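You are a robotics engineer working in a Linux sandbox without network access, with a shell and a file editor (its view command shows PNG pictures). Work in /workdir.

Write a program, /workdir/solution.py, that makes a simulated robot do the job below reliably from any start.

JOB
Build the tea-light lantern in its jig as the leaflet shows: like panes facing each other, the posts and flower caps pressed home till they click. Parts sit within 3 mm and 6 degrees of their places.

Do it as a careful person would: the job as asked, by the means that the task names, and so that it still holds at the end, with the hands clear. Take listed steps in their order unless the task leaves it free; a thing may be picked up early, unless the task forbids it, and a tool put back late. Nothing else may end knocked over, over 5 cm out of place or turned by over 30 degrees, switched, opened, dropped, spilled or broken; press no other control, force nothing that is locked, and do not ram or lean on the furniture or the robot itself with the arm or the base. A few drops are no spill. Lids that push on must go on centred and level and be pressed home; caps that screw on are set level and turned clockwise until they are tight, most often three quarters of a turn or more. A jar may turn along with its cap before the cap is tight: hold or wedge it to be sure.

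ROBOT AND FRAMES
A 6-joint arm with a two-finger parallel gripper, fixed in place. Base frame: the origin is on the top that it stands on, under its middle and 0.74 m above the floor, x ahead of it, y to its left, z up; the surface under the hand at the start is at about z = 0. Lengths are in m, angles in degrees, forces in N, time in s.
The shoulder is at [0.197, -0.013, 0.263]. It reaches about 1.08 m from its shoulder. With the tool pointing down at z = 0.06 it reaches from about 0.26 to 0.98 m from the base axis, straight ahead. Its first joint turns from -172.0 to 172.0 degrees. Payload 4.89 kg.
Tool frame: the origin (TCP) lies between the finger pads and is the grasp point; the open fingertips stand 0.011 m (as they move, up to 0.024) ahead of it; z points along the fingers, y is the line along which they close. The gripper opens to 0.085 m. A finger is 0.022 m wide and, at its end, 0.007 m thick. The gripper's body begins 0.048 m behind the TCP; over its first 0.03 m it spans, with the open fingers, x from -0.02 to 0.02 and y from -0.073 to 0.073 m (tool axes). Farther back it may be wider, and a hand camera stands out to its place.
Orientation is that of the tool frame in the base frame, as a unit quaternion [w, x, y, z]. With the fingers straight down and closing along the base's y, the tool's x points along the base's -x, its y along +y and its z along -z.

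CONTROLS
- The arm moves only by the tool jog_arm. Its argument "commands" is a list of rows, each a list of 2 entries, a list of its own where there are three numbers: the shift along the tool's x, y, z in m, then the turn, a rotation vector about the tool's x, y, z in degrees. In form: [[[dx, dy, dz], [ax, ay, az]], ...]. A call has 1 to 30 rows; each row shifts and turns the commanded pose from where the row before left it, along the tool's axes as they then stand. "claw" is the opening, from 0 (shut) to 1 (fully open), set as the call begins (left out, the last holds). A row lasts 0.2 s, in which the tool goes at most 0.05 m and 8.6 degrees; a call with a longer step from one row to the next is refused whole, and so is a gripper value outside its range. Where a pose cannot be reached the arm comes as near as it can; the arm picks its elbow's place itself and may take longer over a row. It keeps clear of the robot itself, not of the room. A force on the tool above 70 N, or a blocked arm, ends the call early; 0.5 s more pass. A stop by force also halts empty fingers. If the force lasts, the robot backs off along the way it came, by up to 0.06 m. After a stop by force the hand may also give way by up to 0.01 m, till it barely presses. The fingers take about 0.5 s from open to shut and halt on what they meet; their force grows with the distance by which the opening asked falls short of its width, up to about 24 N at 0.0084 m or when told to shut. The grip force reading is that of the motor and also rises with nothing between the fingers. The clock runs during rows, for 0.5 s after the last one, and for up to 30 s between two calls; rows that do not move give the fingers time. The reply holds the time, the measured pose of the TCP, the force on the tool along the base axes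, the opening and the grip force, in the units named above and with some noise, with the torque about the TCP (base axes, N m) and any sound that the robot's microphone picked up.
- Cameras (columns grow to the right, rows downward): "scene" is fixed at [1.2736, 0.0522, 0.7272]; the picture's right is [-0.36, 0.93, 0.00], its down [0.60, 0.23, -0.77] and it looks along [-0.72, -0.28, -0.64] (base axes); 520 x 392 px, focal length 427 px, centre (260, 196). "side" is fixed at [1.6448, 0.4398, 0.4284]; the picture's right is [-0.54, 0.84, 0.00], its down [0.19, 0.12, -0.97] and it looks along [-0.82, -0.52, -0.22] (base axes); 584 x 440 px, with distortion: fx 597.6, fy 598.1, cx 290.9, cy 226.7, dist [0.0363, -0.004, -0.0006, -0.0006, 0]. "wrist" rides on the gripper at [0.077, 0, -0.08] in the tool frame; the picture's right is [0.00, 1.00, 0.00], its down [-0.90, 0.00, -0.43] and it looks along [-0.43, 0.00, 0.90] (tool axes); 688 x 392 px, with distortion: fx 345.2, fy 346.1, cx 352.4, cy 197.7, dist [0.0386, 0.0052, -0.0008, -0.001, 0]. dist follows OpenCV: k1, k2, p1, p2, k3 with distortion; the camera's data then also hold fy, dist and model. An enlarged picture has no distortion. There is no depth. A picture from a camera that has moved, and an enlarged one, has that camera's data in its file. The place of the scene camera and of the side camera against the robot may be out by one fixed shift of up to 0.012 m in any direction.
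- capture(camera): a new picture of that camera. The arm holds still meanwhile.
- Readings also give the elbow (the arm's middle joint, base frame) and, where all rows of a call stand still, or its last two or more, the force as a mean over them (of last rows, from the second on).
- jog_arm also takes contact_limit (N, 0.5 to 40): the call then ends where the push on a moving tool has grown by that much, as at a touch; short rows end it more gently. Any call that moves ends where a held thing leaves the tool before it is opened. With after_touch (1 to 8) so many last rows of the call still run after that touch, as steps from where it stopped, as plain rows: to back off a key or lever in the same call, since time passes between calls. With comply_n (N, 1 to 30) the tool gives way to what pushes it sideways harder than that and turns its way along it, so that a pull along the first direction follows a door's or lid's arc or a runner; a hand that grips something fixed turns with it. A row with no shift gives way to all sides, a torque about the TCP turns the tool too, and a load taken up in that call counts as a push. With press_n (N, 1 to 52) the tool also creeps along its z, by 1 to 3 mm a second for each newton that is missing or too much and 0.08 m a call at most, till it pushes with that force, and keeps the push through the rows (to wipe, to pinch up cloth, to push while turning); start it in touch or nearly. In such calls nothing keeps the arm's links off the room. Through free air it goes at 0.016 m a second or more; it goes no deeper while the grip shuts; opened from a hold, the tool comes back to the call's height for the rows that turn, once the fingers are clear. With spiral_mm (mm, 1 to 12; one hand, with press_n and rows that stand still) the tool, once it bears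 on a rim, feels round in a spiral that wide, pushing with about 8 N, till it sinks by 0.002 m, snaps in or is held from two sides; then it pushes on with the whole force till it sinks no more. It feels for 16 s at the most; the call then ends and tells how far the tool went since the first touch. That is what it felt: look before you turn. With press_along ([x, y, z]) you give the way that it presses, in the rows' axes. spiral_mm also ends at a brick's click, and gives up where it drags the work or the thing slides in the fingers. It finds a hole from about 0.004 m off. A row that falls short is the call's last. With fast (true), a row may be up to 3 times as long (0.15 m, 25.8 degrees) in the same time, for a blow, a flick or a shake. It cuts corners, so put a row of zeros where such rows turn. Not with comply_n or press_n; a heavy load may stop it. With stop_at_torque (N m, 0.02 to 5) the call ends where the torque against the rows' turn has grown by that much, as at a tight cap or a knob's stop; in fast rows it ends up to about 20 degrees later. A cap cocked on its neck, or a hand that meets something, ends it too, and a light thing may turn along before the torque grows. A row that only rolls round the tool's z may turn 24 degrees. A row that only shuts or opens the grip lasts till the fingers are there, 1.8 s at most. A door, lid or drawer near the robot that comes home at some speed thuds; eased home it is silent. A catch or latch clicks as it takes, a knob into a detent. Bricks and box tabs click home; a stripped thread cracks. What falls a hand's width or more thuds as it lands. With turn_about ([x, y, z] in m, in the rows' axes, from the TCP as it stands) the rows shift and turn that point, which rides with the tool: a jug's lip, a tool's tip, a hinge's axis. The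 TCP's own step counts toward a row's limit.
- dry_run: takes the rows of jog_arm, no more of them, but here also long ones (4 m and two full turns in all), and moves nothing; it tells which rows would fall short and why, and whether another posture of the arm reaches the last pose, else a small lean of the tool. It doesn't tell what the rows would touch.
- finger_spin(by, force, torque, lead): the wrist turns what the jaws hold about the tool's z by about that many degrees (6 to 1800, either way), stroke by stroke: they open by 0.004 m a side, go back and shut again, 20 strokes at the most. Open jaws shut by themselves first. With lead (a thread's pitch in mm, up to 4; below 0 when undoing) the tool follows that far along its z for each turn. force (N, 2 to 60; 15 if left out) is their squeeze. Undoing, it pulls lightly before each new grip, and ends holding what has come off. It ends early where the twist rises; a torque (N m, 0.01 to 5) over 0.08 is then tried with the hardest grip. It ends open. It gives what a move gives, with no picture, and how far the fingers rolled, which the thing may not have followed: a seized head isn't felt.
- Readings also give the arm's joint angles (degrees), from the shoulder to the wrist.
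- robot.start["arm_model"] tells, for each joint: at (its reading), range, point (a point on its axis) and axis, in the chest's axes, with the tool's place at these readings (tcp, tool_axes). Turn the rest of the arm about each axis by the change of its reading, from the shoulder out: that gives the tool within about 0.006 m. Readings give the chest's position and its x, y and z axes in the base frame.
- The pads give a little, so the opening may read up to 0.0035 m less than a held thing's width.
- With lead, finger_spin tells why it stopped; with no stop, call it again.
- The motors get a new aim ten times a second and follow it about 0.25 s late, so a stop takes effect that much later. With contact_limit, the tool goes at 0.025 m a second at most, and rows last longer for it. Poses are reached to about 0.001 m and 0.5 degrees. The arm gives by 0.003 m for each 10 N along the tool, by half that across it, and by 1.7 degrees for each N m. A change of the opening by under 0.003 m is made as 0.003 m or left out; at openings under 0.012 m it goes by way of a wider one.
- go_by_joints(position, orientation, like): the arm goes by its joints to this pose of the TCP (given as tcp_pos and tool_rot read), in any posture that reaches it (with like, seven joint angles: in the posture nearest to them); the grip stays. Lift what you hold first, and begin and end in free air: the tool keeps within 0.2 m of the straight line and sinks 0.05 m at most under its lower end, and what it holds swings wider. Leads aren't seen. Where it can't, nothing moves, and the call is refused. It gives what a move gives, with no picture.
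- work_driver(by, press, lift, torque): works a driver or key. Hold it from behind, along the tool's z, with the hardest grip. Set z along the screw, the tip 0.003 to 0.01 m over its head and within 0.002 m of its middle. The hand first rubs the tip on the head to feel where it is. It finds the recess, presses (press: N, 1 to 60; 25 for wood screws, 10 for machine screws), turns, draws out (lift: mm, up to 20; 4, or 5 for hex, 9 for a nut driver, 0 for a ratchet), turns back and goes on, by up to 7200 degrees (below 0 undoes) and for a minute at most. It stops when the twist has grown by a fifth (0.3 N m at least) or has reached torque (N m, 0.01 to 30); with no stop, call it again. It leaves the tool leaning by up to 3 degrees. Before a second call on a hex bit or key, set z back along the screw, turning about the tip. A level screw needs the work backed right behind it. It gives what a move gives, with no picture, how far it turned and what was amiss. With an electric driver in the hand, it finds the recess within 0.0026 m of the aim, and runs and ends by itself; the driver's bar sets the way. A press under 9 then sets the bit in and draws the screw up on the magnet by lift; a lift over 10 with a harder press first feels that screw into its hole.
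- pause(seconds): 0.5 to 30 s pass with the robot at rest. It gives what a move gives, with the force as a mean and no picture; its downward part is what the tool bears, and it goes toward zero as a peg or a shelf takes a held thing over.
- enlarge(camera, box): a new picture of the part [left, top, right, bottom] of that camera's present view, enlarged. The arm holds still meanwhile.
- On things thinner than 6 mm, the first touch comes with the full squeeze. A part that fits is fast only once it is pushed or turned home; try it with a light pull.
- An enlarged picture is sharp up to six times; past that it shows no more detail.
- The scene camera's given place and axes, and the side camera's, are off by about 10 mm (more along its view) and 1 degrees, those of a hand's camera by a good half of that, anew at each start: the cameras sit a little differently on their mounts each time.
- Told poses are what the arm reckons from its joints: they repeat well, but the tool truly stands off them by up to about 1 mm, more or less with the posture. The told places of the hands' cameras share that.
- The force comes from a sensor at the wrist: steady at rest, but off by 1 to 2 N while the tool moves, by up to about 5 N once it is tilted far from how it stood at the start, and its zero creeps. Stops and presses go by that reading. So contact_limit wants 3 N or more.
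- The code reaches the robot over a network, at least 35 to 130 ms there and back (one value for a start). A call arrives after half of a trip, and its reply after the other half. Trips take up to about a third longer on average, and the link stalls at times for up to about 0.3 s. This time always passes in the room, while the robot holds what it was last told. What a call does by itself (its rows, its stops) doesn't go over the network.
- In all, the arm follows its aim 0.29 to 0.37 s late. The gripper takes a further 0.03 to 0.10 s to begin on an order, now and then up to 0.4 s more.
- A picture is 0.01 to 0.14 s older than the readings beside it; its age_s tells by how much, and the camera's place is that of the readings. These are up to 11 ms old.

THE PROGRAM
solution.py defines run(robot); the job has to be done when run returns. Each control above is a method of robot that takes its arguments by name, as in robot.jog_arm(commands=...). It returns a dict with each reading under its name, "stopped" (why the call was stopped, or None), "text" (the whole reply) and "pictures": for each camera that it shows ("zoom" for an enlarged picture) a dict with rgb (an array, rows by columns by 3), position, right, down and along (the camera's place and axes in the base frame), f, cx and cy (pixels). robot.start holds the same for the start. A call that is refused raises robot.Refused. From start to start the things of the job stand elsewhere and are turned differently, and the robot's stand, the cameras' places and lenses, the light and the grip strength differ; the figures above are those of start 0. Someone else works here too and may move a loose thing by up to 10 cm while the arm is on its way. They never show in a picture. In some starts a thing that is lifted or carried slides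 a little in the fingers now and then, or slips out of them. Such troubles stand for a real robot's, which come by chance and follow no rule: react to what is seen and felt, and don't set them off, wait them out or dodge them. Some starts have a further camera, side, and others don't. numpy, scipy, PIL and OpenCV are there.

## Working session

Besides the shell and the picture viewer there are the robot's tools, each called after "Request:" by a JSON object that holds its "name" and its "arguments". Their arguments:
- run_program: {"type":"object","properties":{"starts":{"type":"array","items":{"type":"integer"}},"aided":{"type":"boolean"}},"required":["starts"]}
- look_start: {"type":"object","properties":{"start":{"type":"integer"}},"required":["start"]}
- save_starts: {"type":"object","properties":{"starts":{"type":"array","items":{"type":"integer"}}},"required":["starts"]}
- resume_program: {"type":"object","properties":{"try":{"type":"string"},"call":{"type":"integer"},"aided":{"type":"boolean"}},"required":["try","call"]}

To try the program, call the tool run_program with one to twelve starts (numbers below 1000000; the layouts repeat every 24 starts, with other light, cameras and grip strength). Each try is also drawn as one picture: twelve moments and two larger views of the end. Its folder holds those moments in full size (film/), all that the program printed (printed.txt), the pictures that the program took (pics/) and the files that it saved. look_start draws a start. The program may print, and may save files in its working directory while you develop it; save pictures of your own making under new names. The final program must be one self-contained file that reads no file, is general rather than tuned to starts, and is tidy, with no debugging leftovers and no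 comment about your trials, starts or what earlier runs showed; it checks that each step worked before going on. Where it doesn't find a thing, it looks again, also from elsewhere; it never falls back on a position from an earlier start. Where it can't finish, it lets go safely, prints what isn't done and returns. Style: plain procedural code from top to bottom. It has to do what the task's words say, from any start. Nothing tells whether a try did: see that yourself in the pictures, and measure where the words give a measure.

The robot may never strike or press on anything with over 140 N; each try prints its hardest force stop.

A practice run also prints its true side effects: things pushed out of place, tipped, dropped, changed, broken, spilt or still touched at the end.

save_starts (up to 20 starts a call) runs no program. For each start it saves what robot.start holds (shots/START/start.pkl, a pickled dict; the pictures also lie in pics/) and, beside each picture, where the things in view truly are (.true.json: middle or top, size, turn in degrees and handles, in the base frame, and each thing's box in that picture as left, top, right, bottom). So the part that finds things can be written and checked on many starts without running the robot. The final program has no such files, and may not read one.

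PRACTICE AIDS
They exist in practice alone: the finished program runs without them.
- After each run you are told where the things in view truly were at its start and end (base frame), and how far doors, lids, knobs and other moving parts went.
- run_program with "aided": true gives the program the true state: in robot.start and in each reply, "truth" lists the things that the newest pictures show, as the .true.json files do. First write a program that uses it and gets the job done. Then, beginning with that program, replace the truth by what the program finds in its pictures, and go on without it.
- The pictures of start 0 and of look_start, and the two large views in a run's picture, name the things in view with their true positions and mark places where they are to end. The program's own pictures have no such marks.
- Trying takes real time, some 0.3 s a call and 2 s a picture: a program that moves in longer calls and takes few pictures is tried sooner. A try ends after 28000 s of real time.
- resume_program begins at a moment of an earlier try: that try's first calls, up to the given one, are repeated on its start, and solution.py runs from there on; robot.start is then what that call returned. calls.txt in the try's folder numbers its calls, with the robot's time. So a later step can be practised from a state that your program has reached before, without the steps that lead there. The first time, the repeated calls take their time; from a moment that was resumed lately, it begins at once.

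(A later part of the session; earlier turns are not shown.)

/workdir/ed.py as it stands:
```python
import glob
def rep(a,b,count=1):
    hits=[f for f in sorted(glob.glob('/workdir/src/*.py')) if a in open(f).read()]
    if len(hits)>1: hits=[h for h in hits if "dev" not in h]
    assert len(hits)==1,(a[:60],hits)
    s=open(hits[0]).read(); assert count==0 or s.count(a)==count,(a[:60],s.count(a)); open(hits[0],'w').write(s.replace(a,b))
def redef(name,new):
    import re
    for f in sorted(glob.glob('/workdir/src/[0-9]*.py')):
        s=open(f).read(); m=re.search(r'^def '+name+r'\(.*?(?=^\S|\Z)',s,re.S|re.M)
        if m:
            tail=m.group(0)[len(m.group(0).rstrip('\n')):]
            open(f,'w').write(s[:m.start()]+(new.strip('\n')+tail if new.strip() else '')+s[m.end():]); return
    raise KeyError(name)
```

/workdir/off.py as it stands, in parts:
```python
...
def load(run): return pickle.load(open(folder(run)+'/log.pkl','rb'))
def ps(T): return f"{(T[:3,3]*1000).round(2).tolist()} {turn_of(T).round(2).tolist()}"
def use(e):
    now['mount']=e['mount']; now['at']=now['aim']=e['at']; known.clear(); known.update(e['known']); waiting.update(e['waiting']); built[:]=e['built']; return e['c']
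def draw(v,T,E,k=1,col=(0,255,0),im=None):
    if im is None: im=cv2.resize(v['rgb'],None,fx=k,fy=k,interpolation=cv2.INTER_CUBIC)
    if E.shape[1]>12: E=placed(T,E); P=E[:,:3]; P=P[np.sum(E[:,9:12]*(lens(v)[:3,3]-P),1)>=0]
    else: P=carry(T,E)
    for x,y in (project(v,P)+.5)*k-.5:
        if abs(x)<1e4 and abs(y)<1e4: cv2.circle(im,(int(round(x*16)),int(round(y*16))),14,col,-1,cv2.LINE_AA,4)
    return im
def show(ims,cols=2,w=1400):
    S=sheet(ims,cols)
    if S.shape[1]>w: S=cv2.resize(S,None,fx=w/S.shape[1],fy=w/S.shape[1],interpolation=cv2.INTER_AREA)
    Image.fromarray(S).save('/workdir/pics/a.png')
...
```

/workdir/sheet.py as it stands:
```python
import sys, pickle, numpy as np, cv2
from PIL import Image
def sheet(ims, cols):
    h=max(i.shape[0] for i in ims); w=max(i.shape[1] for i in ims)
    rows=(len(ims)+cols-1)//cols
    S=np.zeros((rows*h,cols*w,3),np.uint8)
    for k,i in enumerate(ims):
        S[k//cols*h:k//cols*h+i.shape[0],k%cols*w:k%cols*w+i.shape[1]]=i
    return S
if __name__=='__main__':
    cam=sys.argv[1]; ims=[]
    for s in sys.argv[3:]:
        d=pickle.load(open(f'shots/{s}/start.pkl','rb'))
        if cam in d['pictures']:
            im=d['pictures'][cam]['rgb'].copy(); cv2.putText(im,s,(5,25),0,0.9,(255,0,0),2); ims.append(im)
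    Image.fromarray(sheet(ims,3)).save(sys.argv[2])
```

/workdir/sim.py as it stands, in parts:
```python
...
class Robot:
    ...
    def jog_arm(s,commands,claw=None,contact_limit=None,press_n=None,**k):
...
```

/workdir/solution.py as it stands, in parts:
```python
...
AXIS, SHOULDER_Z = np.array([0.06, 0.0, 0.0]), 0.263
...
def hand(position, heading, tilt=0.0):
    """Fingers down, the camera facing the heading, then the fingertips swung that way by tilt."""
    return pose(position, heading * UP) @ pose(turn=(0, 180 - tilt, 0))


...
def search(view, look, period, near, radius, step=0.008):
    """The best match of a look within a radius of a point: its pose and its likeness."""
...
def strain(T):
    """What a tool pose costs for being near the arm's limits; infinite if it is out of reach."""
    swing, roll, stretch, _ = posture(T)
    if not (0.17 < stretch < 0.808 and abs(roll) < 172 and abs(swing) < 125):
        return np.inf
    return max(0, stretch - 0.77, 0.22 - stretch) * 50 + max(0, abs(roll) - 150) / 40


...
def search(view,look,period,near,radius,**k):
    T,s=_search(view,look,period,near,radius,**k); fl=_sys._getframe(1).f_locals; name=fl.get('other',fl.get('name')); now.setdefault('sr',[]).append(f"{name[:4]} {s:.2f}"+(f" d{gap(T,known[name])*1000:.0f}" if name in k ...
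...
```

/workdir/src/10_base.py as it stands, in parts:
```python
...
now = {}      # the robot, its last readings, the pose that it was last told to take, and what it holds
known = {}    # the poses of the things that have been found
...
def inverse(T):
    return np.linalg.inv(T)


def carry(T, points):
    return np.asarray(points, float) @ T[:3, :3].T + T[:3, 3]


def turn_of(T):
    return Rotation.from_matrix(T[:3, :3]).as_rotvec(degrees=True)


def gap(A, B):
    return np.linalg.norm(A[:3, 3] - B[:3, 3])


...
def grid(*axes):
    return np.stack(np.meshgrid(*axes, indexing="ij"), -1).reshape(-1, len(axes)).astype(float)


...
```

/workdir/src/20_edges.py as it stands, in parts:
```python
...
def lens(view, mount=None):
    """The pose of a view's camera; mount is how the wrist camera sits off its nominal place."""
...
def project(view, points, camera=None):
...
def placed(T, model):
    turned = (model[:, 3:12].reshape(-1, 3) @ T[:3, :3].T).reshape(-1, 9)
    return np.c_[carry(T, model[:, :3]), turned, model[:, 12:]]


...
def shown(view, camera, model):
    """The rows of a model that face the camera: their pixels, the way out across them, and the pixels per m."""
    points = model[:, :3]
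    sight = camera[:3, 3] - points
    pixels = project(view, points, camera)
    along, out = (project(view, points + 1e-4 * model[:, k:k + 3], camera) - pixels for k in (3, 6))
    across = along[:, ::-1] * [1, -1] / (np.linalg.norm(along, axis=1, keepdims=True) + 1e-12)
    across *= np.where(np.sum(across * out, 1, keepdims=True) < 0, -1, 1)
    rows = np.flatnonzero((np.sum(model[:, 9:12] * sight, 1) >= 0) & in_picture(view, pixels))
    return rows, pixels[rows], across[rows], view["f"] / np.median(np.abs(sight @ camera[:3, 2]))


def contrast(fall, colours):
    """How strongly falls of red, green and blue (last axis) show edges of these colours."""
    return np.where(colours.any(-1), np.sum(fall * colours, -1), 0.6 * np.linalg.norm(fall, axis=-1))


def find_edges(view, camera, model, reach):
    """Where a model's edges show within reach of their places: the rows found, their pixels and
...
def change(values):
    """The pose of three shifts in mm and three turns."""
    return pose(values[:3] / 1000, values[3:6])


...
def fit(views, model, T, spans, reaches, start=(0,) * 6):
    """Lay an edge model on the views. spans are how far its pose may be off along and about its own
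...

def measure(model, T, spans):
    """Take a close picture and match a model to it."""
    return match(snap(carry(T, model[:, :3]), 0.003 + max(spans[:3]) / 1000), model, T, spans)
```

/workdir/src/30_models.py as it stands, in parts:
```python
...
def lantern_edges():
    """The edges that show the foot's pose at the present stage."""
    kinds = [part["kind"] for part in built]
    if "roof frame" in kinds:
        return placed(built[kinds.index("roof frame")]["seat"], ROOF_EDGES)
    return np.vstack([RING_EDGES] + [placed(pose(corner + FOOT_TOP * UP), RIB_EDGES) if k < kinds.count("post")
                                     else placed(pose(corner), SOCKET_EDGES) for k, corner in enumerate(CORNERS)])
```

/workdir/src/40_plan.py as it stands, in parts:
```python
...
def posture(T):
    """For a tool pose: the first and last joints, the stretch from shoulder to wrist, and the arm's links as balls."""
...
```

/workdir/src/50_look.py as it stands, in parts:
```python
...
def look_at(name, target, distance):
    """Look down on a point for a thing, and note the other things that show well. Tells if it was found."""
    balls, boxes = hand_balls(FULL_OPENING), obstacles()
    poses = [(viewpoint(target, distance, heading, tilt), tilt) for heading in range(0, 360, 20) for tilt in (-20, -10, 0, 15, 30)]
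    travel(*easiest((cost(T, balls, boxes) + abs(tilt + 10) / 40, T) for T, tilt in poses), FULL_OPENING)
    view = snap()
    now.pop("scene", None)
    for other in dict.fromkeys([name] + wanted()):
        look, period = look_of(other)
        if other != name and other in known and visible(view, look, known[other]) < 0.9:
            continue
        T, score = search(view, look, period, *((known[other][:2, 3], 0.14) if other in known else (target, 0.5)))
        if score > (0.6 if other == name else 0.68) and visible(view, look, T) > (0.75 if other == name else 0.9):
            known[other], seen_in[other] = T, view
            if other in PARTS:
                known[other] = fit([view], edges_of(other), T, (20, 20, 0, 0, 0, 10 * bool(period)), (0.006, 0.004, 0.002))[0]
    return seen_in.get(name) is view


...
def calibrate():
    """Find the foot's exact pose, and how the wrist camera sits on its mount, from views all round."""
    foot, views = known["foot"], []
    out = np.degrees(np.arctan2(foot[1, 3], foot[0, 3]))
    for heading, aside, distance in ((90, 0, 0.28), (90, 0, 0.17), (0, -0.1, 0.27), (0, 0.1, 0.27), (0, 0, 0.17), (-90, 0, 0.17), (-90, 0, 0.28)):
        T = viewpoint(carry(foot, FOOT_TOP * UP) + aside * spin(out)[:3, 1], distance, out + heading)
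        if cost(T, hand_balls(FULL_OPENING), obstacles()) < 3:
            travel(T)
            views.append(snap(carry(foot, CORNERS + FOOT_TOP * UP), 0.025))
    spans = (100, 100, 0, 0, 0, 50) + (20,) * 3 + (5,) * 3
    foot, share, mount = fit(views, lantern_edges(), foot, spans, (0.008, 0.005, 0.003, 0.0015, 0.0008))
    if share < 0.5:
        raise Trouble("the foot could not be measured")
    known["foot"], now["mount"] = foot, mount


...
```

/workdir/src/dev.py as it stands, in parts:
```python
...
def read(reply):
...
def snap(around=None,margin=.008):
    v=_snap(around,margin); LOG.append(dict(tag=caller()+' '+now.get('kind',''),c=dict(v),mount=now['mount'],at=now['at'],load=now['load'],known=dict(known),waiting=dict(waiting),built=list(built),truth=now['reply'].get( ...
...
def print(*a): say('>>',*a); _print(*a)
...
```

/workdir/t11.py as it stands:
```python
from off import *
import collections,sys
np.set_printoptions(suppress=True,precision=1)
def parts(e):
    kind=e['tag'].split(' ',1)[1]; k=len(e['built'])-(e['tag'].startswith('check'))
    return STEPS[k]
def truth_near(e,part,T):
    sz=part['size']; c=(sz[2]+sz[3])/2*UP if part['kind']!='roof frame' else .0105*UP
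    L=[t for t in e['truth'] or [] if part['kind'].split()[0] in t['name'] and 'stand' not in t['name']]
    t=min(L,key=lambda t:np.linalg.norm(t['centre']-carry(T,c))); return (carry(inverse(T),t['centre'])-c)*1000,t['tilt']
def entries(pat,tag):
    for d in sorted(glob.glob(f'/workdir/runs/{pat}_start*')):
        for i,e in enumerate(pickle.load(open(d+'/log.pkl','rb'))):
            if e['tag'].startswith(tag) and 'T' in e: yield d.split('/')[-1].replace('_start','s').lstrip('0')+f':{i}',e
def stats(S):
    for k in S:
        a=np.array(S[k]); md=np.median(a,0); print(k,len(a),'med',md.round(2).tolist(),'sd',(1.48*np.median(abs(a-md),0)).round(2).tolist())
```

View /workdir/pics/a.png

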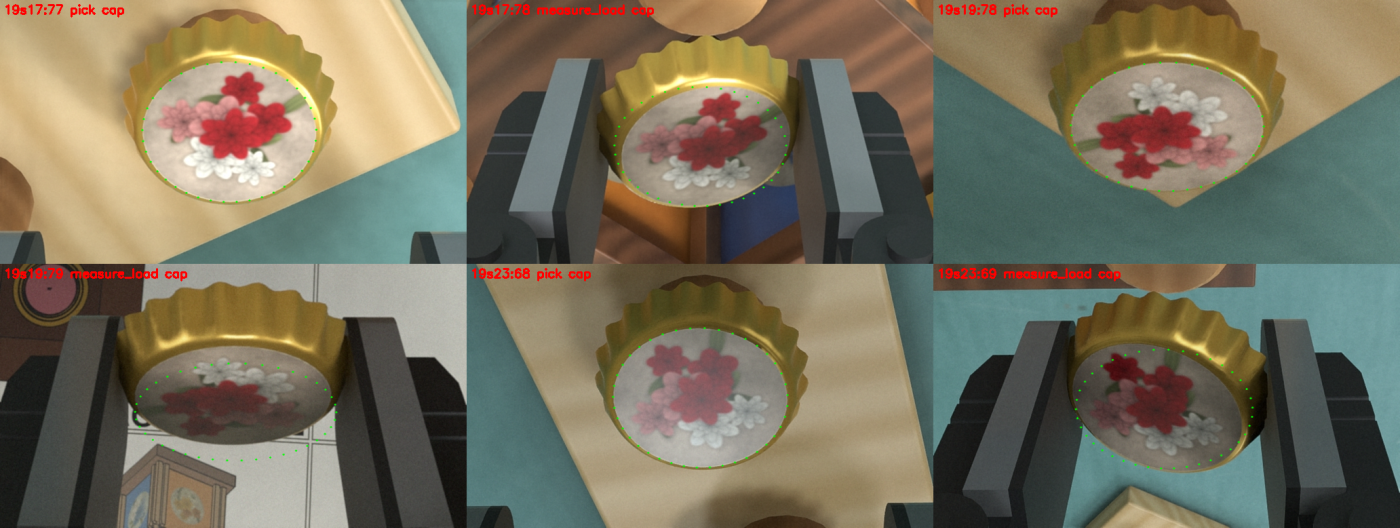

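```bash
cd /workdir && cat > t15.py <<'E'
from t11 import *
ims=[]
for s in (12,13,15):
    L=load(f'19s{s}'); V=[e for e in L if e['tag'].startswith('calibrate')]
    use(V[0]); foot,share,mount=fit([e['c'] for e in V],lantern_edges(),known['foot'],(100, 100, 0, 0, 0, 50) + (20,) * 3 + (5,) * 3,(0.008, 0.005, 0.003, 0.0015, 0.0008))
    print(s,len(V),round(share,2),ps(known['foot']),ps(foot),ps(mount))
    for e in (V[0],V[4]):
        now['mount']=np.eye(4); im=draw(e['c'],known['foot'],lantern_edges(),col=(255,0,0)); now['mount']=mount; ims.append(draw(e['c'],foot,lantern_edges(),im=im))
show(ims,2)
E
python3 t15.py; python3 - <<'E'
import pickle,numpy as np
exec(open('/workdir/off.py').read().split("if __name__")[0])
for s in range(24):
    d=pickle.load(open(f'/workdir/shots/{s}/start.pkl','rb')); read(d); p=posture(now['at']); print(s,np.round(d['tcp_pos'],3),np.round(d['joint angles'],0) if 'joint angles' in d else [k for k in d],np.round(p[:3],2))
E
cat runs/019_start14/calls.txt; free -m; ulimit -a | grep -i mem
```

```text
12 7 0.41 [582.0, -254.25, 0.0] [0.0, 0.0, 45.62] [582.32, -252.68, 0.0] [0.0, 0.0, 45.0] [-0.78, -0.96, -6.72] [-0.22, -0.07, 0.49]
13 7 0.29 [557.29, 213.65, 0.0] [0.0, 0.0, 44.92] [559.63, 218.28, 0.0] [0.0, 0.0, 45.81] [1.01, 1.1, 9.91] [0.54, 0.36, -0.45]
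15 7 0.26 [549.95, -305.55, 0.0] [0.0, 0.0, -1.0] [551.88, -299.01, 0.0] [0.0, 0.0, 2.57] [-2.04, -7.25, 0.25] [-0.64, 1.44, -2.62]
0 [ 0.155 -0.41   0.308] [-96. -10.   0. 119. 110.  90. -96.] [-95.46 -95.46   0.41]
1 [ 0.557 -0.246  0.336] [-40.   8.   0.  98. 106.  90. -40.] [-40.25 -40.25   0.54]
2 [0.452 0.01  0.313] [-19. -14.   0. 122. 108.  90. -19.] [-18.58 -18.58   0.4 ]
3 [ 0.432 -0.436  0.271] [-63.  14.   0. 101. 115.  90. -63.] [-63.01 -63.12   0.52]
4 [ 0.506 -0.355  0.326] [-52.  11.   0.  96. 107.  90. -52.] [-52.16 -52.16   0.55]
5 [0.605 0.106 0.298] [ -3.  10.   0. 101. 111.  90.  -3.] [-2.96 -2.96  0.52]
6 [ 0.159 -0.414  0.291] [-95.  -8.   0. 120. 113.  90. -95.] [-94.88 -95.11   0.41]
7 [ 0.468 -0.088  0.316] [-31. -10.   0. 119. 108.  90. -31.] [-30.8  -31.02   0.42]
8 [ 0.379 -0.232  0.31 ] [-56. -14.   0. 122. 108.  90. -56.] [-55.93 -55.82   0.4 ]
9 [ 0.588 -0.044  0.351] [-19.   4.   0. 100. 104.  90. -20.] [-19.46 -19.46   0.53]
10 [0.462 0.202 0.282] [  9.  -4.   0. 118. 115.  90.   9.] [9.4  9.28 0.42]
11 [ 0.22  -0.6    0.253] [-88.  21.   0.  94. 115.  90. -88.] [-87.6  -87.48   0.56]
12 [ 0.451 -0.084  0.325] [-32. -14.   0. 120. 106.  90. -32.] [-31.79 -32.01   0.41]
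13 [0.179 0.457 0.336] [ 59.  -3.   0. 109. 106.  90.  59.] [58.89 58.89  0.47]
14 [-0.231 -0.741  0.229] [-121.   45.    0.   58.  104.   90. -121.] [-121.1  -121.22    0.71]
15 [ 0.417 -0.449  0.318] [-65.  12.   0.  96. 108.  90. -65.] [-64.99 -64.99   0.55]
16 [0.472 0.407 0.347] [ 31.  11.   0.  92. 103.  90.  31.] [31.27 31.27  0.57]
17 [0.431 0.115 0.313] [ -3. -15.   0. 122. 108.  90.  -3.] [-2.89 -2.89  0.39]
18 [-0.152 -0.761  0.303] [-115.   43.    0.   52.   95.   90. -115.] [-115.28 -115.51    0.73]
19 [0.599 0.054 0.29 ] [ -9.   9.   0. 104. 113.  90.  -9.] [-8.59 -8.59  0.5 ]
20 [0.533 0.088 0.281] [ -6.   1.   0. 114. 115.  90.  -6.] [-5.64 -5.64  0.45]
21 [ 0.463 -0.216  0.264] [-45.  -1.   0. 119. 118.  90. -45.] [-45.21 -45.21   0.42]
22 [ 0.609 -0.049  0.315] [-19.   9.   0. 100. 109.  90. -19.] [-19.21 -19.21   0.52]
23 [0.53  0.07  0.257] [ -8.   2.   0. 117. 119.  90.  -8.] [-7.92 -7.81  0.43]
1 0.9 s jog_arm
2 0.9 s capture
3 3.4 s jog_arm
4 4.3 s jog_arm
5 5.2 s jog_arm
               total        used        free      shared  buff/cache   available
Mem:            3984         388        3037          13         785        3596
Swap:              0           0           0
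max locked memory           (kbytes, -l) 8192
max memory size             (kbytes, -m) unlimited
virtual memory              (kbytes, -v) unlimited
```

View /workdir/pics/a.png

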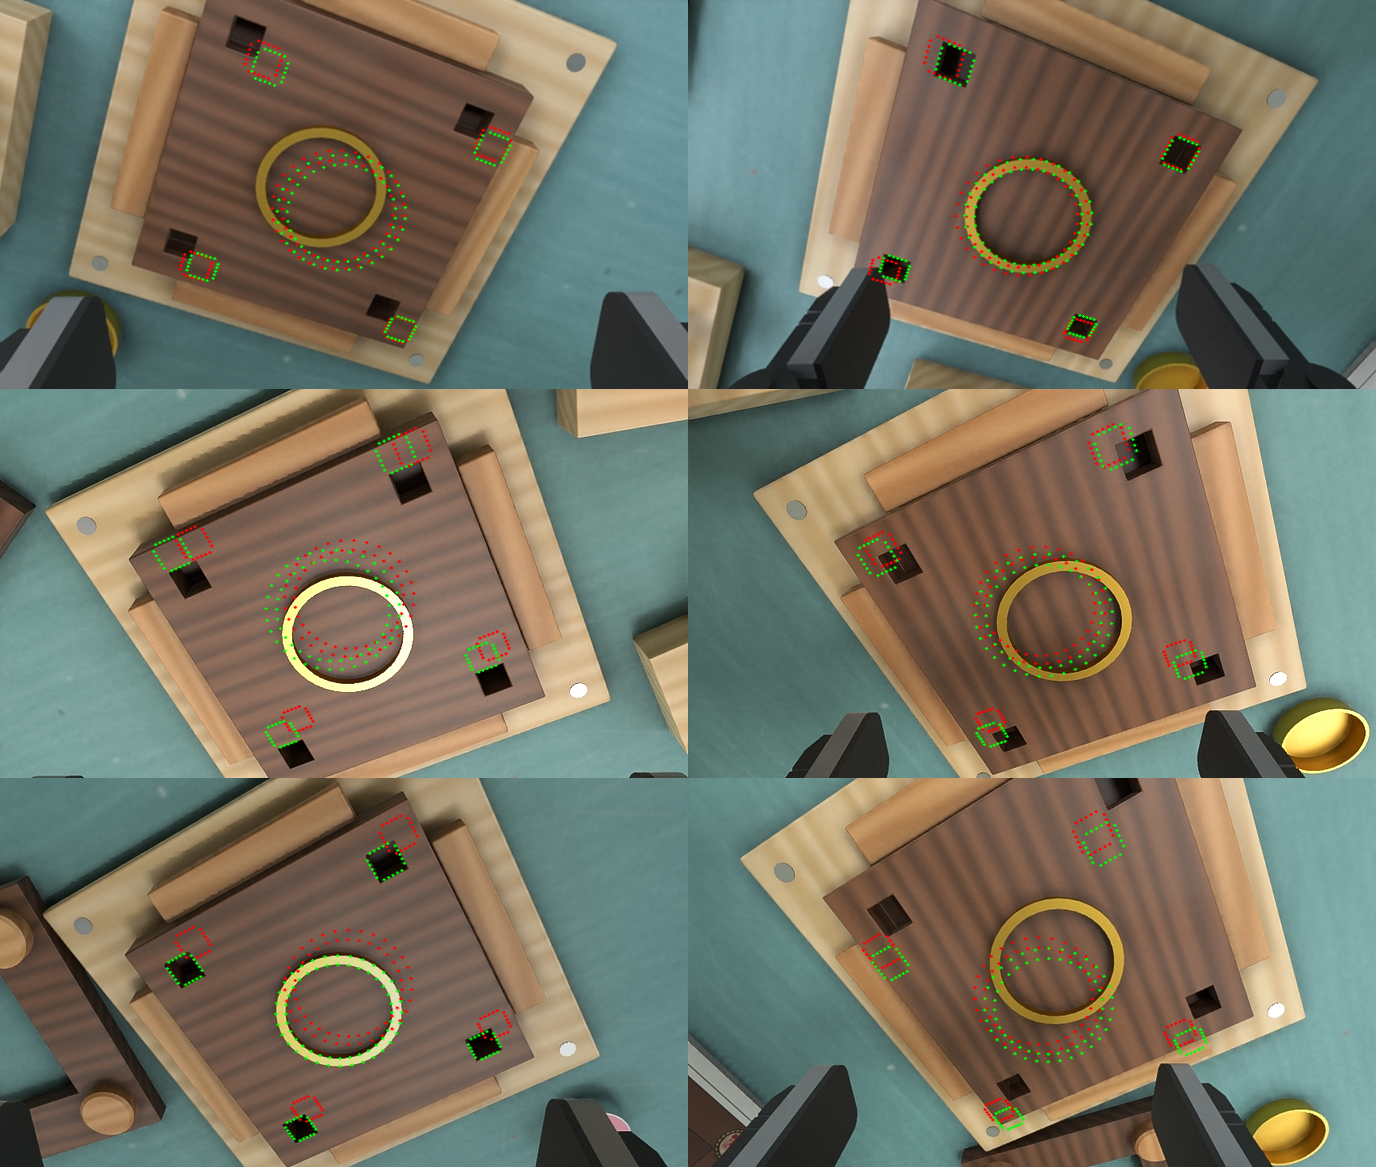

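```bash
cd /workdir && cat > e3.py <<'E'
from ed import *
redef('scan','''
def scan(view, model, T, tries, grain):
    """Of these changes of a pose, which lie about a grain apart, how well each shows the edges."""
    rows, _, across, scale = shown(view, lens(view), placed(T, model))
    turns = Rotation.from_rotvec(tries[:, 3:], degrees=True).as_matrix()
    pixels = project(view, carry(T, model[rows, :3] @ turns.transpose(0, 2, 1) + tries[:, None, :3] / 1000))
    image = cv2.GaussianBlur(view["rgb"].astype(np.float32), (0, 0), max(0.7, 0.3 * grain * scale))
    last = np.array(image.shape[1::-1]) - 1
    inside, outside = (np.clip(np.rint(pixels + side * max(1, 0.5 * grain * scale) * across), 0, last).astype(int) for side in (-1, 1))
    fall = image[inside[..., 1], inside[..., 0]] - image[outside[..., 1], outside[..., 0]]
    return np.tanh(np.maximum(contrast(fall, model[rows, 12:]), 0) / 15).sum(1) / max(1, len(rows))


def rough_fits(views, model, T, spans):
    """For each view, the change of a pose within these spans at which the edges show best, and its grain."""
    levers = [np.linalg.norm(np.delete(model[:, :3], axis, 1), axis=1).max() for axis in range(3)]
    for grain in np.arange(0.001, 0.01, 0.0005):
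        steps = np.r_[[1000 * grain] * 3, np.degrees(grain / np.array(levers))]
        if np.prod(2 * (spans // steps) + 1) < 6000:
            break
    tries = grid(*(step * np.arange(-(span // step), span // step + 1) for span, step in zip(spans, steps)))
    doubt = 0.015 * np.sum((tries / np.maximum(spans, 1e-6)) ** 2, 1)
    return [tries[np.argmax(scan(view, model, T, tries, grain) - doubt)] for view in views], grain
''')
redef('fit','''
def fit(views, model, T, spans):
    """Lay an edge model on the views. spans are how far its pose may be off along (mm) and about its
    own axes; six more of them fit the wrist camera's mount too. Gives the pose, the share of the
    edges that lie where it puts them, and the mount."""
    spans = np.array(spans, float)
    starts, grain = rough_fits(views, model, T, spans[:6])
    values, free = np.r_[np.mean(starts, 0), np.zeros(6)], np.flatnonzero(spans)

    def varied(trial):
        values[free] = trial
        return T @ change(values[:6]), now["mount"] @ change(values[6:])

    def misses(trial):
        moved, mount = varied(trial)
        parts = [np.sum((project(view, carry(moved, model[rows, :3]), lens(view, mount)) - pixels) * across, 1) / scale * 1000
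                 for view, (rows, pixels, across, scale, _) in zip(views, found)]
        return np.concatenate(parts + [np.repeat(0.1 * trial / spans[free], 50)])

    guesses, mount = [T @ change(start) for start in starts], now["mount"]
    for reach in np.geomspace(1.3 * grain, 0.0007, 3):
        found = [find_edges(view, lens(view, mount), placed(guess, model), reach) for view, guess in zip(views, guesses)]
        if sum(len(rows) for rows, *_ in found) < 8:
            return T, 0.0, now["mount"]
        result = least_squares(misses, values[free], loss="cauchy", f_scale=200 * reach, xtol=1e-3, ftol=1e-4)
        moved, mount = varied(result.x)
        guesses = [moved] * len(views)
    limit = np.concatenate([np.full(len(rows), max(0.25, 600 / scale)) for rows, _, _, scale, _ in found])
    return moved, np.sum(np.abs(result.fun[:len(limit)]) < limit) / sum(count for *_, count in found), mount
''')
redef('match','')
redef('measure','''
def measure(model, T, spans):
    """Take a close picture and lay a model on it: its pose, and the share of its edges that show."""
    return fit([snap(carry(T, model[:, :3]), 0.003 + max(spans[:3]) / 1000)], model, T, spans)[:2]
''')
rep('''    return rows, pixels[rows], across[rows], view["f"]''','''    return rows, pixels[rows], across[rows], view["f"]''')
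rep('''(20, 20, 0, 0, 0, 10 * bool(period)), (0.006, 0.004, 0.002))[0]''','''(10, 10, 0, 0, 0, 6 * bool(period)))[0]''')
rep('''    spans = (100, 100, 0, 0, 0, 50) + (20,) * 3 + (5,) * 3
    foot, share, mount = fit(views, lantern_edges(), foot, spans, (0.008, 0.005, 0.003, 0.0015, 0.0008))
''','''    foot, share, mount = fit(views, lantern_edges(), foot, (35, 35, 0, 0, 0, 5) + (20, 20, 20, 5, 5, 5))
''')
E
python3 e3.py; sed -i 's/^def stats/def match(v,m,T,sp): return fit([v],m,T,sp)[:2]\ndef stats/' t11.py
cat > t14.py <<'E'
from t11 import *
import time
for d in sorted(glob.glob('/workdir/runs/01[789]_start*/log.pkl')):
    L=pickle.load(open(d,'rb')); V=[e for e in L if e['tag'].startswith('calibrate')]
    if not V: continue
    nx=[e for i,e in enumerate(L) if i and L[i-1] is V[-1]]; t0=time.time()
    use(V[0]); foot,share,mount=fit([e['c'] for e in V],lantern_edges(),known['foot'],(35, 35, 0, 0, 0, 5) + (20,) * 3 + (5,) * 3)
    print(d[-19:-8],round(share,2),(inverse(known['foot'])@foot)[:2,3]*1000,mount[:3,3]*1000,turn_of(mount),[round(gap(n['known']['foot'],foot)*1000,2) for n in nx],round(time.time()-t0,1))
E
python3 t14.py
```

```text
/017_start0 0.79 [1.2 5.9] [4.4 1.1 2.1] [ 0.1 -0.1 -0. ] [np.float64(0.0)] 0.7
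/017_start1 0.76 [6.  2.5] [-0.4  0.4 -2.3] [-0.5  0.1 -0.3] [np.float64(0.0)] 0.7
/017_start3 0.76 [1.  3.4] [ 3.4 -1.8 -3.8] [-0.3  0.   0.6] [np.float64(0.0)] 0.6
/017_start5 0.82 [ 1.8 -2. ] [ 0.9  1.1 -3.3] [-0.2  0.1  0.3] [np.float64(0.0)] 0.7
018_start10 0.76 [-3.7  3.6] [0.7 1.6 0.6] [ 0.5 -0.4 -0.1] [np.float64(0.01)] 0.7
018_start11 0.85 [5.9 6.6] [ 2.5  7.4 -8.2] [-0.1  0.  -0.6] [np.float64(0.0)] 0.7
/018_start3 0.77 [0.5 3.9] [ 3.2 -1.5 -3.4] [-0.2  0.1  0.6] [np.float64(0.0)] 0.7
/018_start4 0.91 [-1.4 10. ] [4.4 0.6 5.1] [ 0.1  0.3 -0.5] [np.float64(0.0)] 0.7
/018_start6 0.79 [-3.  -1.2] [-4.2  0.6 -0.7] [ 0.2  0.6 -0. ] [np.float64(0.0)] 0.7
/018_start7 0.74 [-3.1  7.8] [-0.1 -0.4 14.4] [0.5 0.5 0. ] [np.float64(0.0)] 0.7
/018_start8 0.79 [ 4.3 -3.3] [1.  3.6 6. ] [-0.3 -0.3 -0.4] [np.float64(0.0)] 0.7
/018_start9 0.89 [ 5.7 -5.9] [-1.2  5.  -9.5] [-0.1 -0.5  0.2] [np.float64(0.0)] 0.8
019_start12 0.82 [ 3.3 -9. ] [-2.8  7.1 -2.4] [-0.4  0.   0.5] [] 0.8
019_start13 0.71 [4.6 7.7] [-1.2 -3.7  7.6] [0.6 0.2 0.3] [] 0.7
019_start15 0.75 [-0.  20.6] [7.  2.6 4.6] [-0.7  1.4 -0.1] [] 0.7
019_start16 0.84 [ 3.3 -0.7] [ 1.1  2.4 -3. ] [-0.   0.1  0.2] [np.float64(0.0)] 0.7
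019_start17 0.87 [ 4.4 -3.4] [  1.8   3.8 -10.9] [-0.1 -0.1  0.1] [np.float64(0.0)] 0.7
019_start18 0.7 [-4.4  1.8] [2.6 1.9 4.2] [0.4 0.  0.3] [np.float64(0.01)] 0.7
019_start19 0.86 [-4.7  2.9] [-1.6 -5.9 -1.1] [-0.2  0.  -0.2] [np.float64(0.01)] 0.7
019_start21 0.86 [5.3 7.7] [ 3.3 -6.1  2.6] [-0.  -0.1 -0.1] [np.float64(0.0)] 0.6
019_start22 0.84 [-5.9  2.5] [-0.9 -1.2  5.7] [ 0.4 -0.1 -0.6] [np.float64(0.0)] 0.6
019_start23 0.86 [-3.   7.7] [5.5 2.9 5.1] [ 0.8 -0.2  0.5] [np.float64(0.0)] 0.6
```

```bash
cd /workdir && cp solution.py /tmp/sol_keep.py && cat src/[0-9]*.py > solution.py && cat >> solution.py <<'E'

def run(robot):
    now.update(robot=robot, load=None, mount=np.eye(4)); read(robot.start); now['aim']=now['at']
    print(robot.start['arm_model'])
    for z in (.02,.05,.08,.11):
        print(z, robot.dry_run(commands=[[[0,0,-z],[0,0,0]]])['text'][:400])
    r=robot.jog_arm(commands=[[[0,0,-.037],[0,0,0]]]*3); print(r['text'])
E
```

```text
(no output)
```

Request:
{"name": "run_program", "arguments": {"starts": [14]}}

```text
start 14: the program ran to its end; ended at 1 s after 5 calls; force stops 0; side effects: none; picture: runs/020_start14/film.png
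truly, at the start (base frame, m): brass cup middle [0.111, -0.45, 0.006], turned -131.0 degrees; pink tea light middle [0.166, -0.62, 0.008], turned 136.0 degrees; orange pane middle [0.287, -0.801, 0.054], turned -91.0 degrees; blue pane middle [0.286, -0.916, 0.054], turned -91.0 degrees; orange pane middle [0.343, -0.917, 0.054], turned -91.0 degrees; blue pane middle [0.344, -0.802, 0.054], turned -91.0 degrees; roof frame middle [0.394, -0.322, 0.011], turned 4.0 degrees; corner post middle [0.175, -0.766, 0.068], turned -89.0 degrees; corner post middle [0.176, -0.821, 0.068], turned -89.0 degrees; corner post middle [0.177, -0.876, 0.068], turned -89.0 degrees; corner post middle [0.178, -0.931, 0.068], turned -89.0 degrees; flower cap middle [0.265, -0.159, 0.026], turned -72.0 degrees; flower cap middle [0.314, -0.143, 0.026], turned -22.0 degrees; flower cap middle [0.363, -0.126, 0.026], turned 28.0 degrees; flower cap middle [0.413, -0.11, 0.026], turned 78.0 degrees
truly, at the end (base frame, m): brass cup middle [0.111, -0.45, 0.006], turned -131.0 degrees; pink tea light middle [0.166, -0.62, 0.008], turned 136.0 degrees; orange pane middle [0.287, -0.801, 0.054], turned -91.0 degrees; blue pane middle [0.286, -0.916, 0.054], turned -91.0 degrees; orange pane middle [0.343, -0.917, 0.054], turned -91.0 degrees; blue pane middle [0.344, -0.802, 0.054], turned -91.0 degrees; roof frame middle [0.394, -0.322, 0.011], turned 4.0 degrees; corner post middle [0.175, -0.766, 0.068], turned -89.0 degrees; corner post middle [0.176, -0.821, 0.068], turned -89.0 degrees; corner post middle [0.177, -0.876, 0.068], turned -89.0 degrees; corner post middle [0.178, -0.931, 0.068], turned -89.0 degrees; flower cap middle [0.265, -0.159, 0.026], turned -72.0 degrees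; flower cap middle [0.314, -0.143, 0.026], turned -22.0 degrees; flower cap middle [0.363, -0.126, 0.026], turned 28.0 degrees; flower cap middle [0.413, -0.11, 0.026], turned 78.0 degrees
{'at': [-121.12, 45.43, 0.0, 57.99, 103.62, 90.06, -121.18], 'range': [[-170.0, 170.0], [-95.0, 112.0], [0.0, 0.0], [2.0, 164.0], [-66.0, 273.0], [-170.0, 170.0], [-175.0, 175.0]], 'point': [[0.06, 0.0, 0.0], [0.1781, -0.0713, 0.0], [0.1781, -0.0713, 0.0], [-0.0905, -0.2628, 0.2983], [-0.2875, -0.5892, 0.2073], [-0.1788, -0.6549, 0.2073], [-0.2308, -0.7407, 0.1077]], 'axis': [[0.0, 0.0, 1.0], [0.8561, -0.5168, 0.0], [0.0, 0.0, 0.0], [0.8561, -0.5168, 0.0], [-0.8561, 0.5168, 0.0], [0.5168, 0.8561, -0.0036], [-0.0028, -0.0025, -1.0]], 'slides': [False, False, False, False, False, False, False], 'tcp': [-0.2312, -0.7411, -0.0343], 'tool_axes': [[-1.0, -0.0011, 0.0028], [-0.0011, 1.0, -0.0025], [-0.0028, -0.0025, -1.0]]}
0.02 would fall short: row 1 (row 1: the arm would meet the robot's body; short by 0.015 m and 0.0 degrees; no clear posture reaches the last pose from here; it does with the tool turned by [0.0, 15.0, 0.0] degrees about the base axes)
0.05 would fall short: row 1 (row 1: the arm would meet the robot's body; short by 0.045 m and 0.0 degrees; no clear posture reaches the last pose from here; it does with the tool turned by [0.0, 15.0, 0.0] degrees about the base axes)
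0.08 would fall short: row 1 (row 1: the arm would meet the robot's body; short by 0.075 m and 0.0 degrees; no clear posture reaches the last pose from here; it does with the tool turned by [0.0, 30.0, 0.0] degrees about the base axes)
0.11 would fall short: row 1 (row 1: the arm would meet the robot's body; short by 0.105 m and 0.0 degrees; no clear posture reaches the last pose from here; it does with the tool turned by [0.0, 30.0, 0.0] degrees about the base axes)
time_s: 1.1
tcp_pos: [-0.2312, -0.7411, 0.2329]
tool_rot: [-0.002, -0.001, 1.0, -0.001]
ft_force: [0.3, 0.1, 0.0]
moment: [-0.02, 0.04, -0.01]
gripper_width: 0.0853
grip_force: 0.0
joint angles: [-121.1, 45.3, 0.0, 57.6, 103.1, 90.1, -121.2]
elbow: [-0.0899, -0.2619, 0.5619]
out of reach, approached as far as the arm can: row 1 (row 1: the arm would meet the robot's body; short by 0.032 m and 0.0 degrees)
joints allow a turn about the tool's z of: [290.0, -50.0]
chest position: [0.0, 0.0, 0.263]
chest axes: [[1.0, 0.0, 0.0], [0.0, 1.0, 0.0], [0.0, 0.0, 1.0]]
```

```bash
cd /workdir && cat src/[0-9]*.py > solution.py && cat >> solution.py <<'E'

def run(robot):
    import re,pickle
    now.update(robot=robot, load=None, mount=np.eye(4)); read(robot.start); now['aim']=now['at']
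    out=[]
    for radius in (.3,.4,.5,.6,.7,.8,.9):
      for z in (.05,.2,.35):
        def at(b): return hand(AXIS+[radius*np.cos(np.radians(b)),radius*np.sin(np.radians(b)),z],b)
        if strain(at(-60))==np.inf: continue
        last=now['at']; rows=[]; bs=[-60]+list(np.arange(-70,-142,-2.5))[:29]
        for b in bs:
            T=at(b); c=inverse(last)@T; last=T; rows.append([c[:3,3].tolist(),turn_of(c).tolist()])
        t=robot.dry_run(commands=rows)['text']; m=re.search(r'short: rows? (\d+)',t)
        if m:
            k=int(m.group(1))-1; p=posture(at(bs[k])); print(radius,z,bs[k],round(p[0]),'elbow',p[3][6,:3].round(3),'body' in t, t[:60]); out.append((at(bs[k-1]),at(bs[k])))
        else: print(radius,z,'free')
    pickle.dump(out,open('pole.pkl','wb'))
E
```

```text
(no output)
```

Request:
{"name": "run_program", "arguments": {"starts": [3], "aided": true}}

```text
start 3: the program ran to its end; ended at 1 s after 19 calls; force stops 0; side effects: none; picture: runs/021_start3/film.png
truly, at the start (base frame, m): brass cup middle [0.364, -0.585, 0.006], turned -99.0 degrees; pink tea light middle [0.043, -0.666, 0.008], turned -97.0 degrees; orange pane middle [0.354, -0.836, 0.054], turned -112.0 degrees; blue pane middle [0.311, -0.943, 0.054], turned -112.0 degrees; orange pane middle [0.364, -0.964, 0.054], turned -112.0 degrees; blue pane middle [0.407, -0.857, 0.054], turned -112.0 degrees; roof frame middle [0.155, -0.288, 0.011], turned 85.0 degrees; corner post middle [0.077, -0.747, 0.068], turned -73.0 degrees; corner post middle [0.093, -0.799, 0.068], turned -73.0 degrees; corner post middle [0.109, -0.852, 0.068], turned -73.0 degrees; corner post middle [0.125, -0.905, 0.068], turned -73.0 degrees; flower cap middle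 [0.296, -0.265, 0.026], turned -106.0 degrees; flower cap middle [0.346, -0.279, 0.026], turned -56.0 degrees; flower cap middle [0.396, -0.294, 0.026], turned -6.0 degrees; flower cap middle [0.445, -0.308, 0.026], turned 44.0 degrees; leaflet middle [0.565, -0.607, 0.133], turned -89.0 degrees
truly, at the end (base frame, m): brass cup middle [0.364, -0.585, 0.006], turned -99.0 degrees; pink tea light middle [0.043, -0.666, 0.008], turned -97.0 degrees; orange pane middle [0.354, -0.836, 0.054], turned -112.0 degrees; blue pane middle [0.311, -0.943, 0.054], turned -112.0 degrees; orange pane middle [0.364, -0.964, 0.054], turned -112.0 degrees; blue pane middle [0.407, -0.857, 0.054], turned -112.0 degrees; roof frame middle [0.155, -0.288, 0.011], turned 85.0 degrees; corner post middle [0.077, -0.747, 0.068], turned -73.0 degrees; corner post middle [0.093, -0.799, 0.068], turned -73.0 degrees; corner post middle [0.109, -0.852, 0.068], turned -73.0 degrees; corner post middle [0.125, -0.905, 0.068], turned -73.0 degrees; flower cap middle [0.296, -0.265, 0.026], turned -106.0 degrees; flower cap middle [0.346, -0.279, 0.026], turned -56.0 degrees; flower cap middle [0.396, -0.294, 0.026], turned -6.0 degrees; flower cap middle [0.445, -0.308, 0.026], turned 44.0 degrees; leaflet middle [0.565, -0.607, 0.133], turned -89.0 degrees
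0.3 0.05 -87.5 -114 elbow [ 0.021 -0.087  0.677] True would fall short: row 9, 10, 11, 12, 13, 14, 15, 16, 17, 18,
0.3 0.2 -87.5 -114 elbow [0.125 0.146 0.657] True would fall short: row 9, 10, 11, 12, 13, 14, 15, 16, 17, 18,
0.3 0.35 -87.5 -114 elbow [0.15  0.203 0.625] True would fall short: row 9, 10, 11, 12, 13, 14, 15, 16, 17, 18,
0.4 0.05 -92.5 -112 elbow [ 0.005 -0.136  0.662] True would fall short: row 11, 12, 13, 14, 15, 16, 17, 18, 19, 20
0.4 0.2 -90.0 -110 elbow [0.07  0.027 0.687] True would fall short: row 10, 11, 12, 13, 14, 15, 16, 17, 18, 19
0.4 0.35 -87.5 -107 elbow [0.091 0.102 0.674] True would fall short: row 9, 10, 11, 12, 13, 14, 15, 16, 17, 18,
0.5 0.05 -95.0 -111 elbow [-0.01  -0.186  0.639] True would fall short: row 12, 13, 14, 15, 16, 17, 18, 19, 20, 21
0.5 0.2 -100.0 -116 elbow [ 0.029 -0.065  0.682] True would fall short: row 14, 15, 16, 17, 18, 19, 20, 21, 22, 23
0.5 0.35 -100.0 -116 elbow [ 0.059 -0.001  0.688] True would fall short: row 14, 15, 16, 17, 18, 19, 20, 21, 22, 23
0.6 0.05 -102.5 -115 elbow [-0.047 -0.226  0.606] True would fall short: row 15, 16, 17, 18, 19, 20, 21, 22, 23, 24
0.6 0.2 -97.5 -110 elbow [ 0.005 -0.148  0.658] True would fall short: row 13, 14, 15, 16, 17, 18, 19, 20, 21, 22
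0.6 0.35 -100.0 -113 elbow [ 0.02  -0.094  0.676] True would fall short: row 14, 15, 16, 17, 18, 19, 20, 21, 22, 23
0.7 0.05 -112.5 -124 elbow [-0.107 -0.252  0.562] True would fall short: row 19, 20, 21, 22, 23, 24, 25, 26, 27, 28
0.7 0.2 -102.5 -114 elbow [-0.034 -0.216  0.616] True would fall short: row 15, 16, 17, 18, 19, 20, 21, 22, 23, 24
0.7 0.35 -102.5 -114 elbow [-0.019 -0.181  0.639] True would fall short: row 15, 16, 17, 18, 19, 20, 21, 22, 23, 24
0.8 0.05 free
0.8 0.2 -115.0 -125 elbow [-0.117 -0.257  0.551] True would fall short: row 20, 21, 22, 23, 24, 25, 26, 27, 28, 29
0.8 0.35 -110.0 -120 elbow [-0.087 -0.259  0.566] True would fall short: row 18, 19, 20, 21, 22, 23, 24, 25, 26, 27
0.9 0.05 free
```

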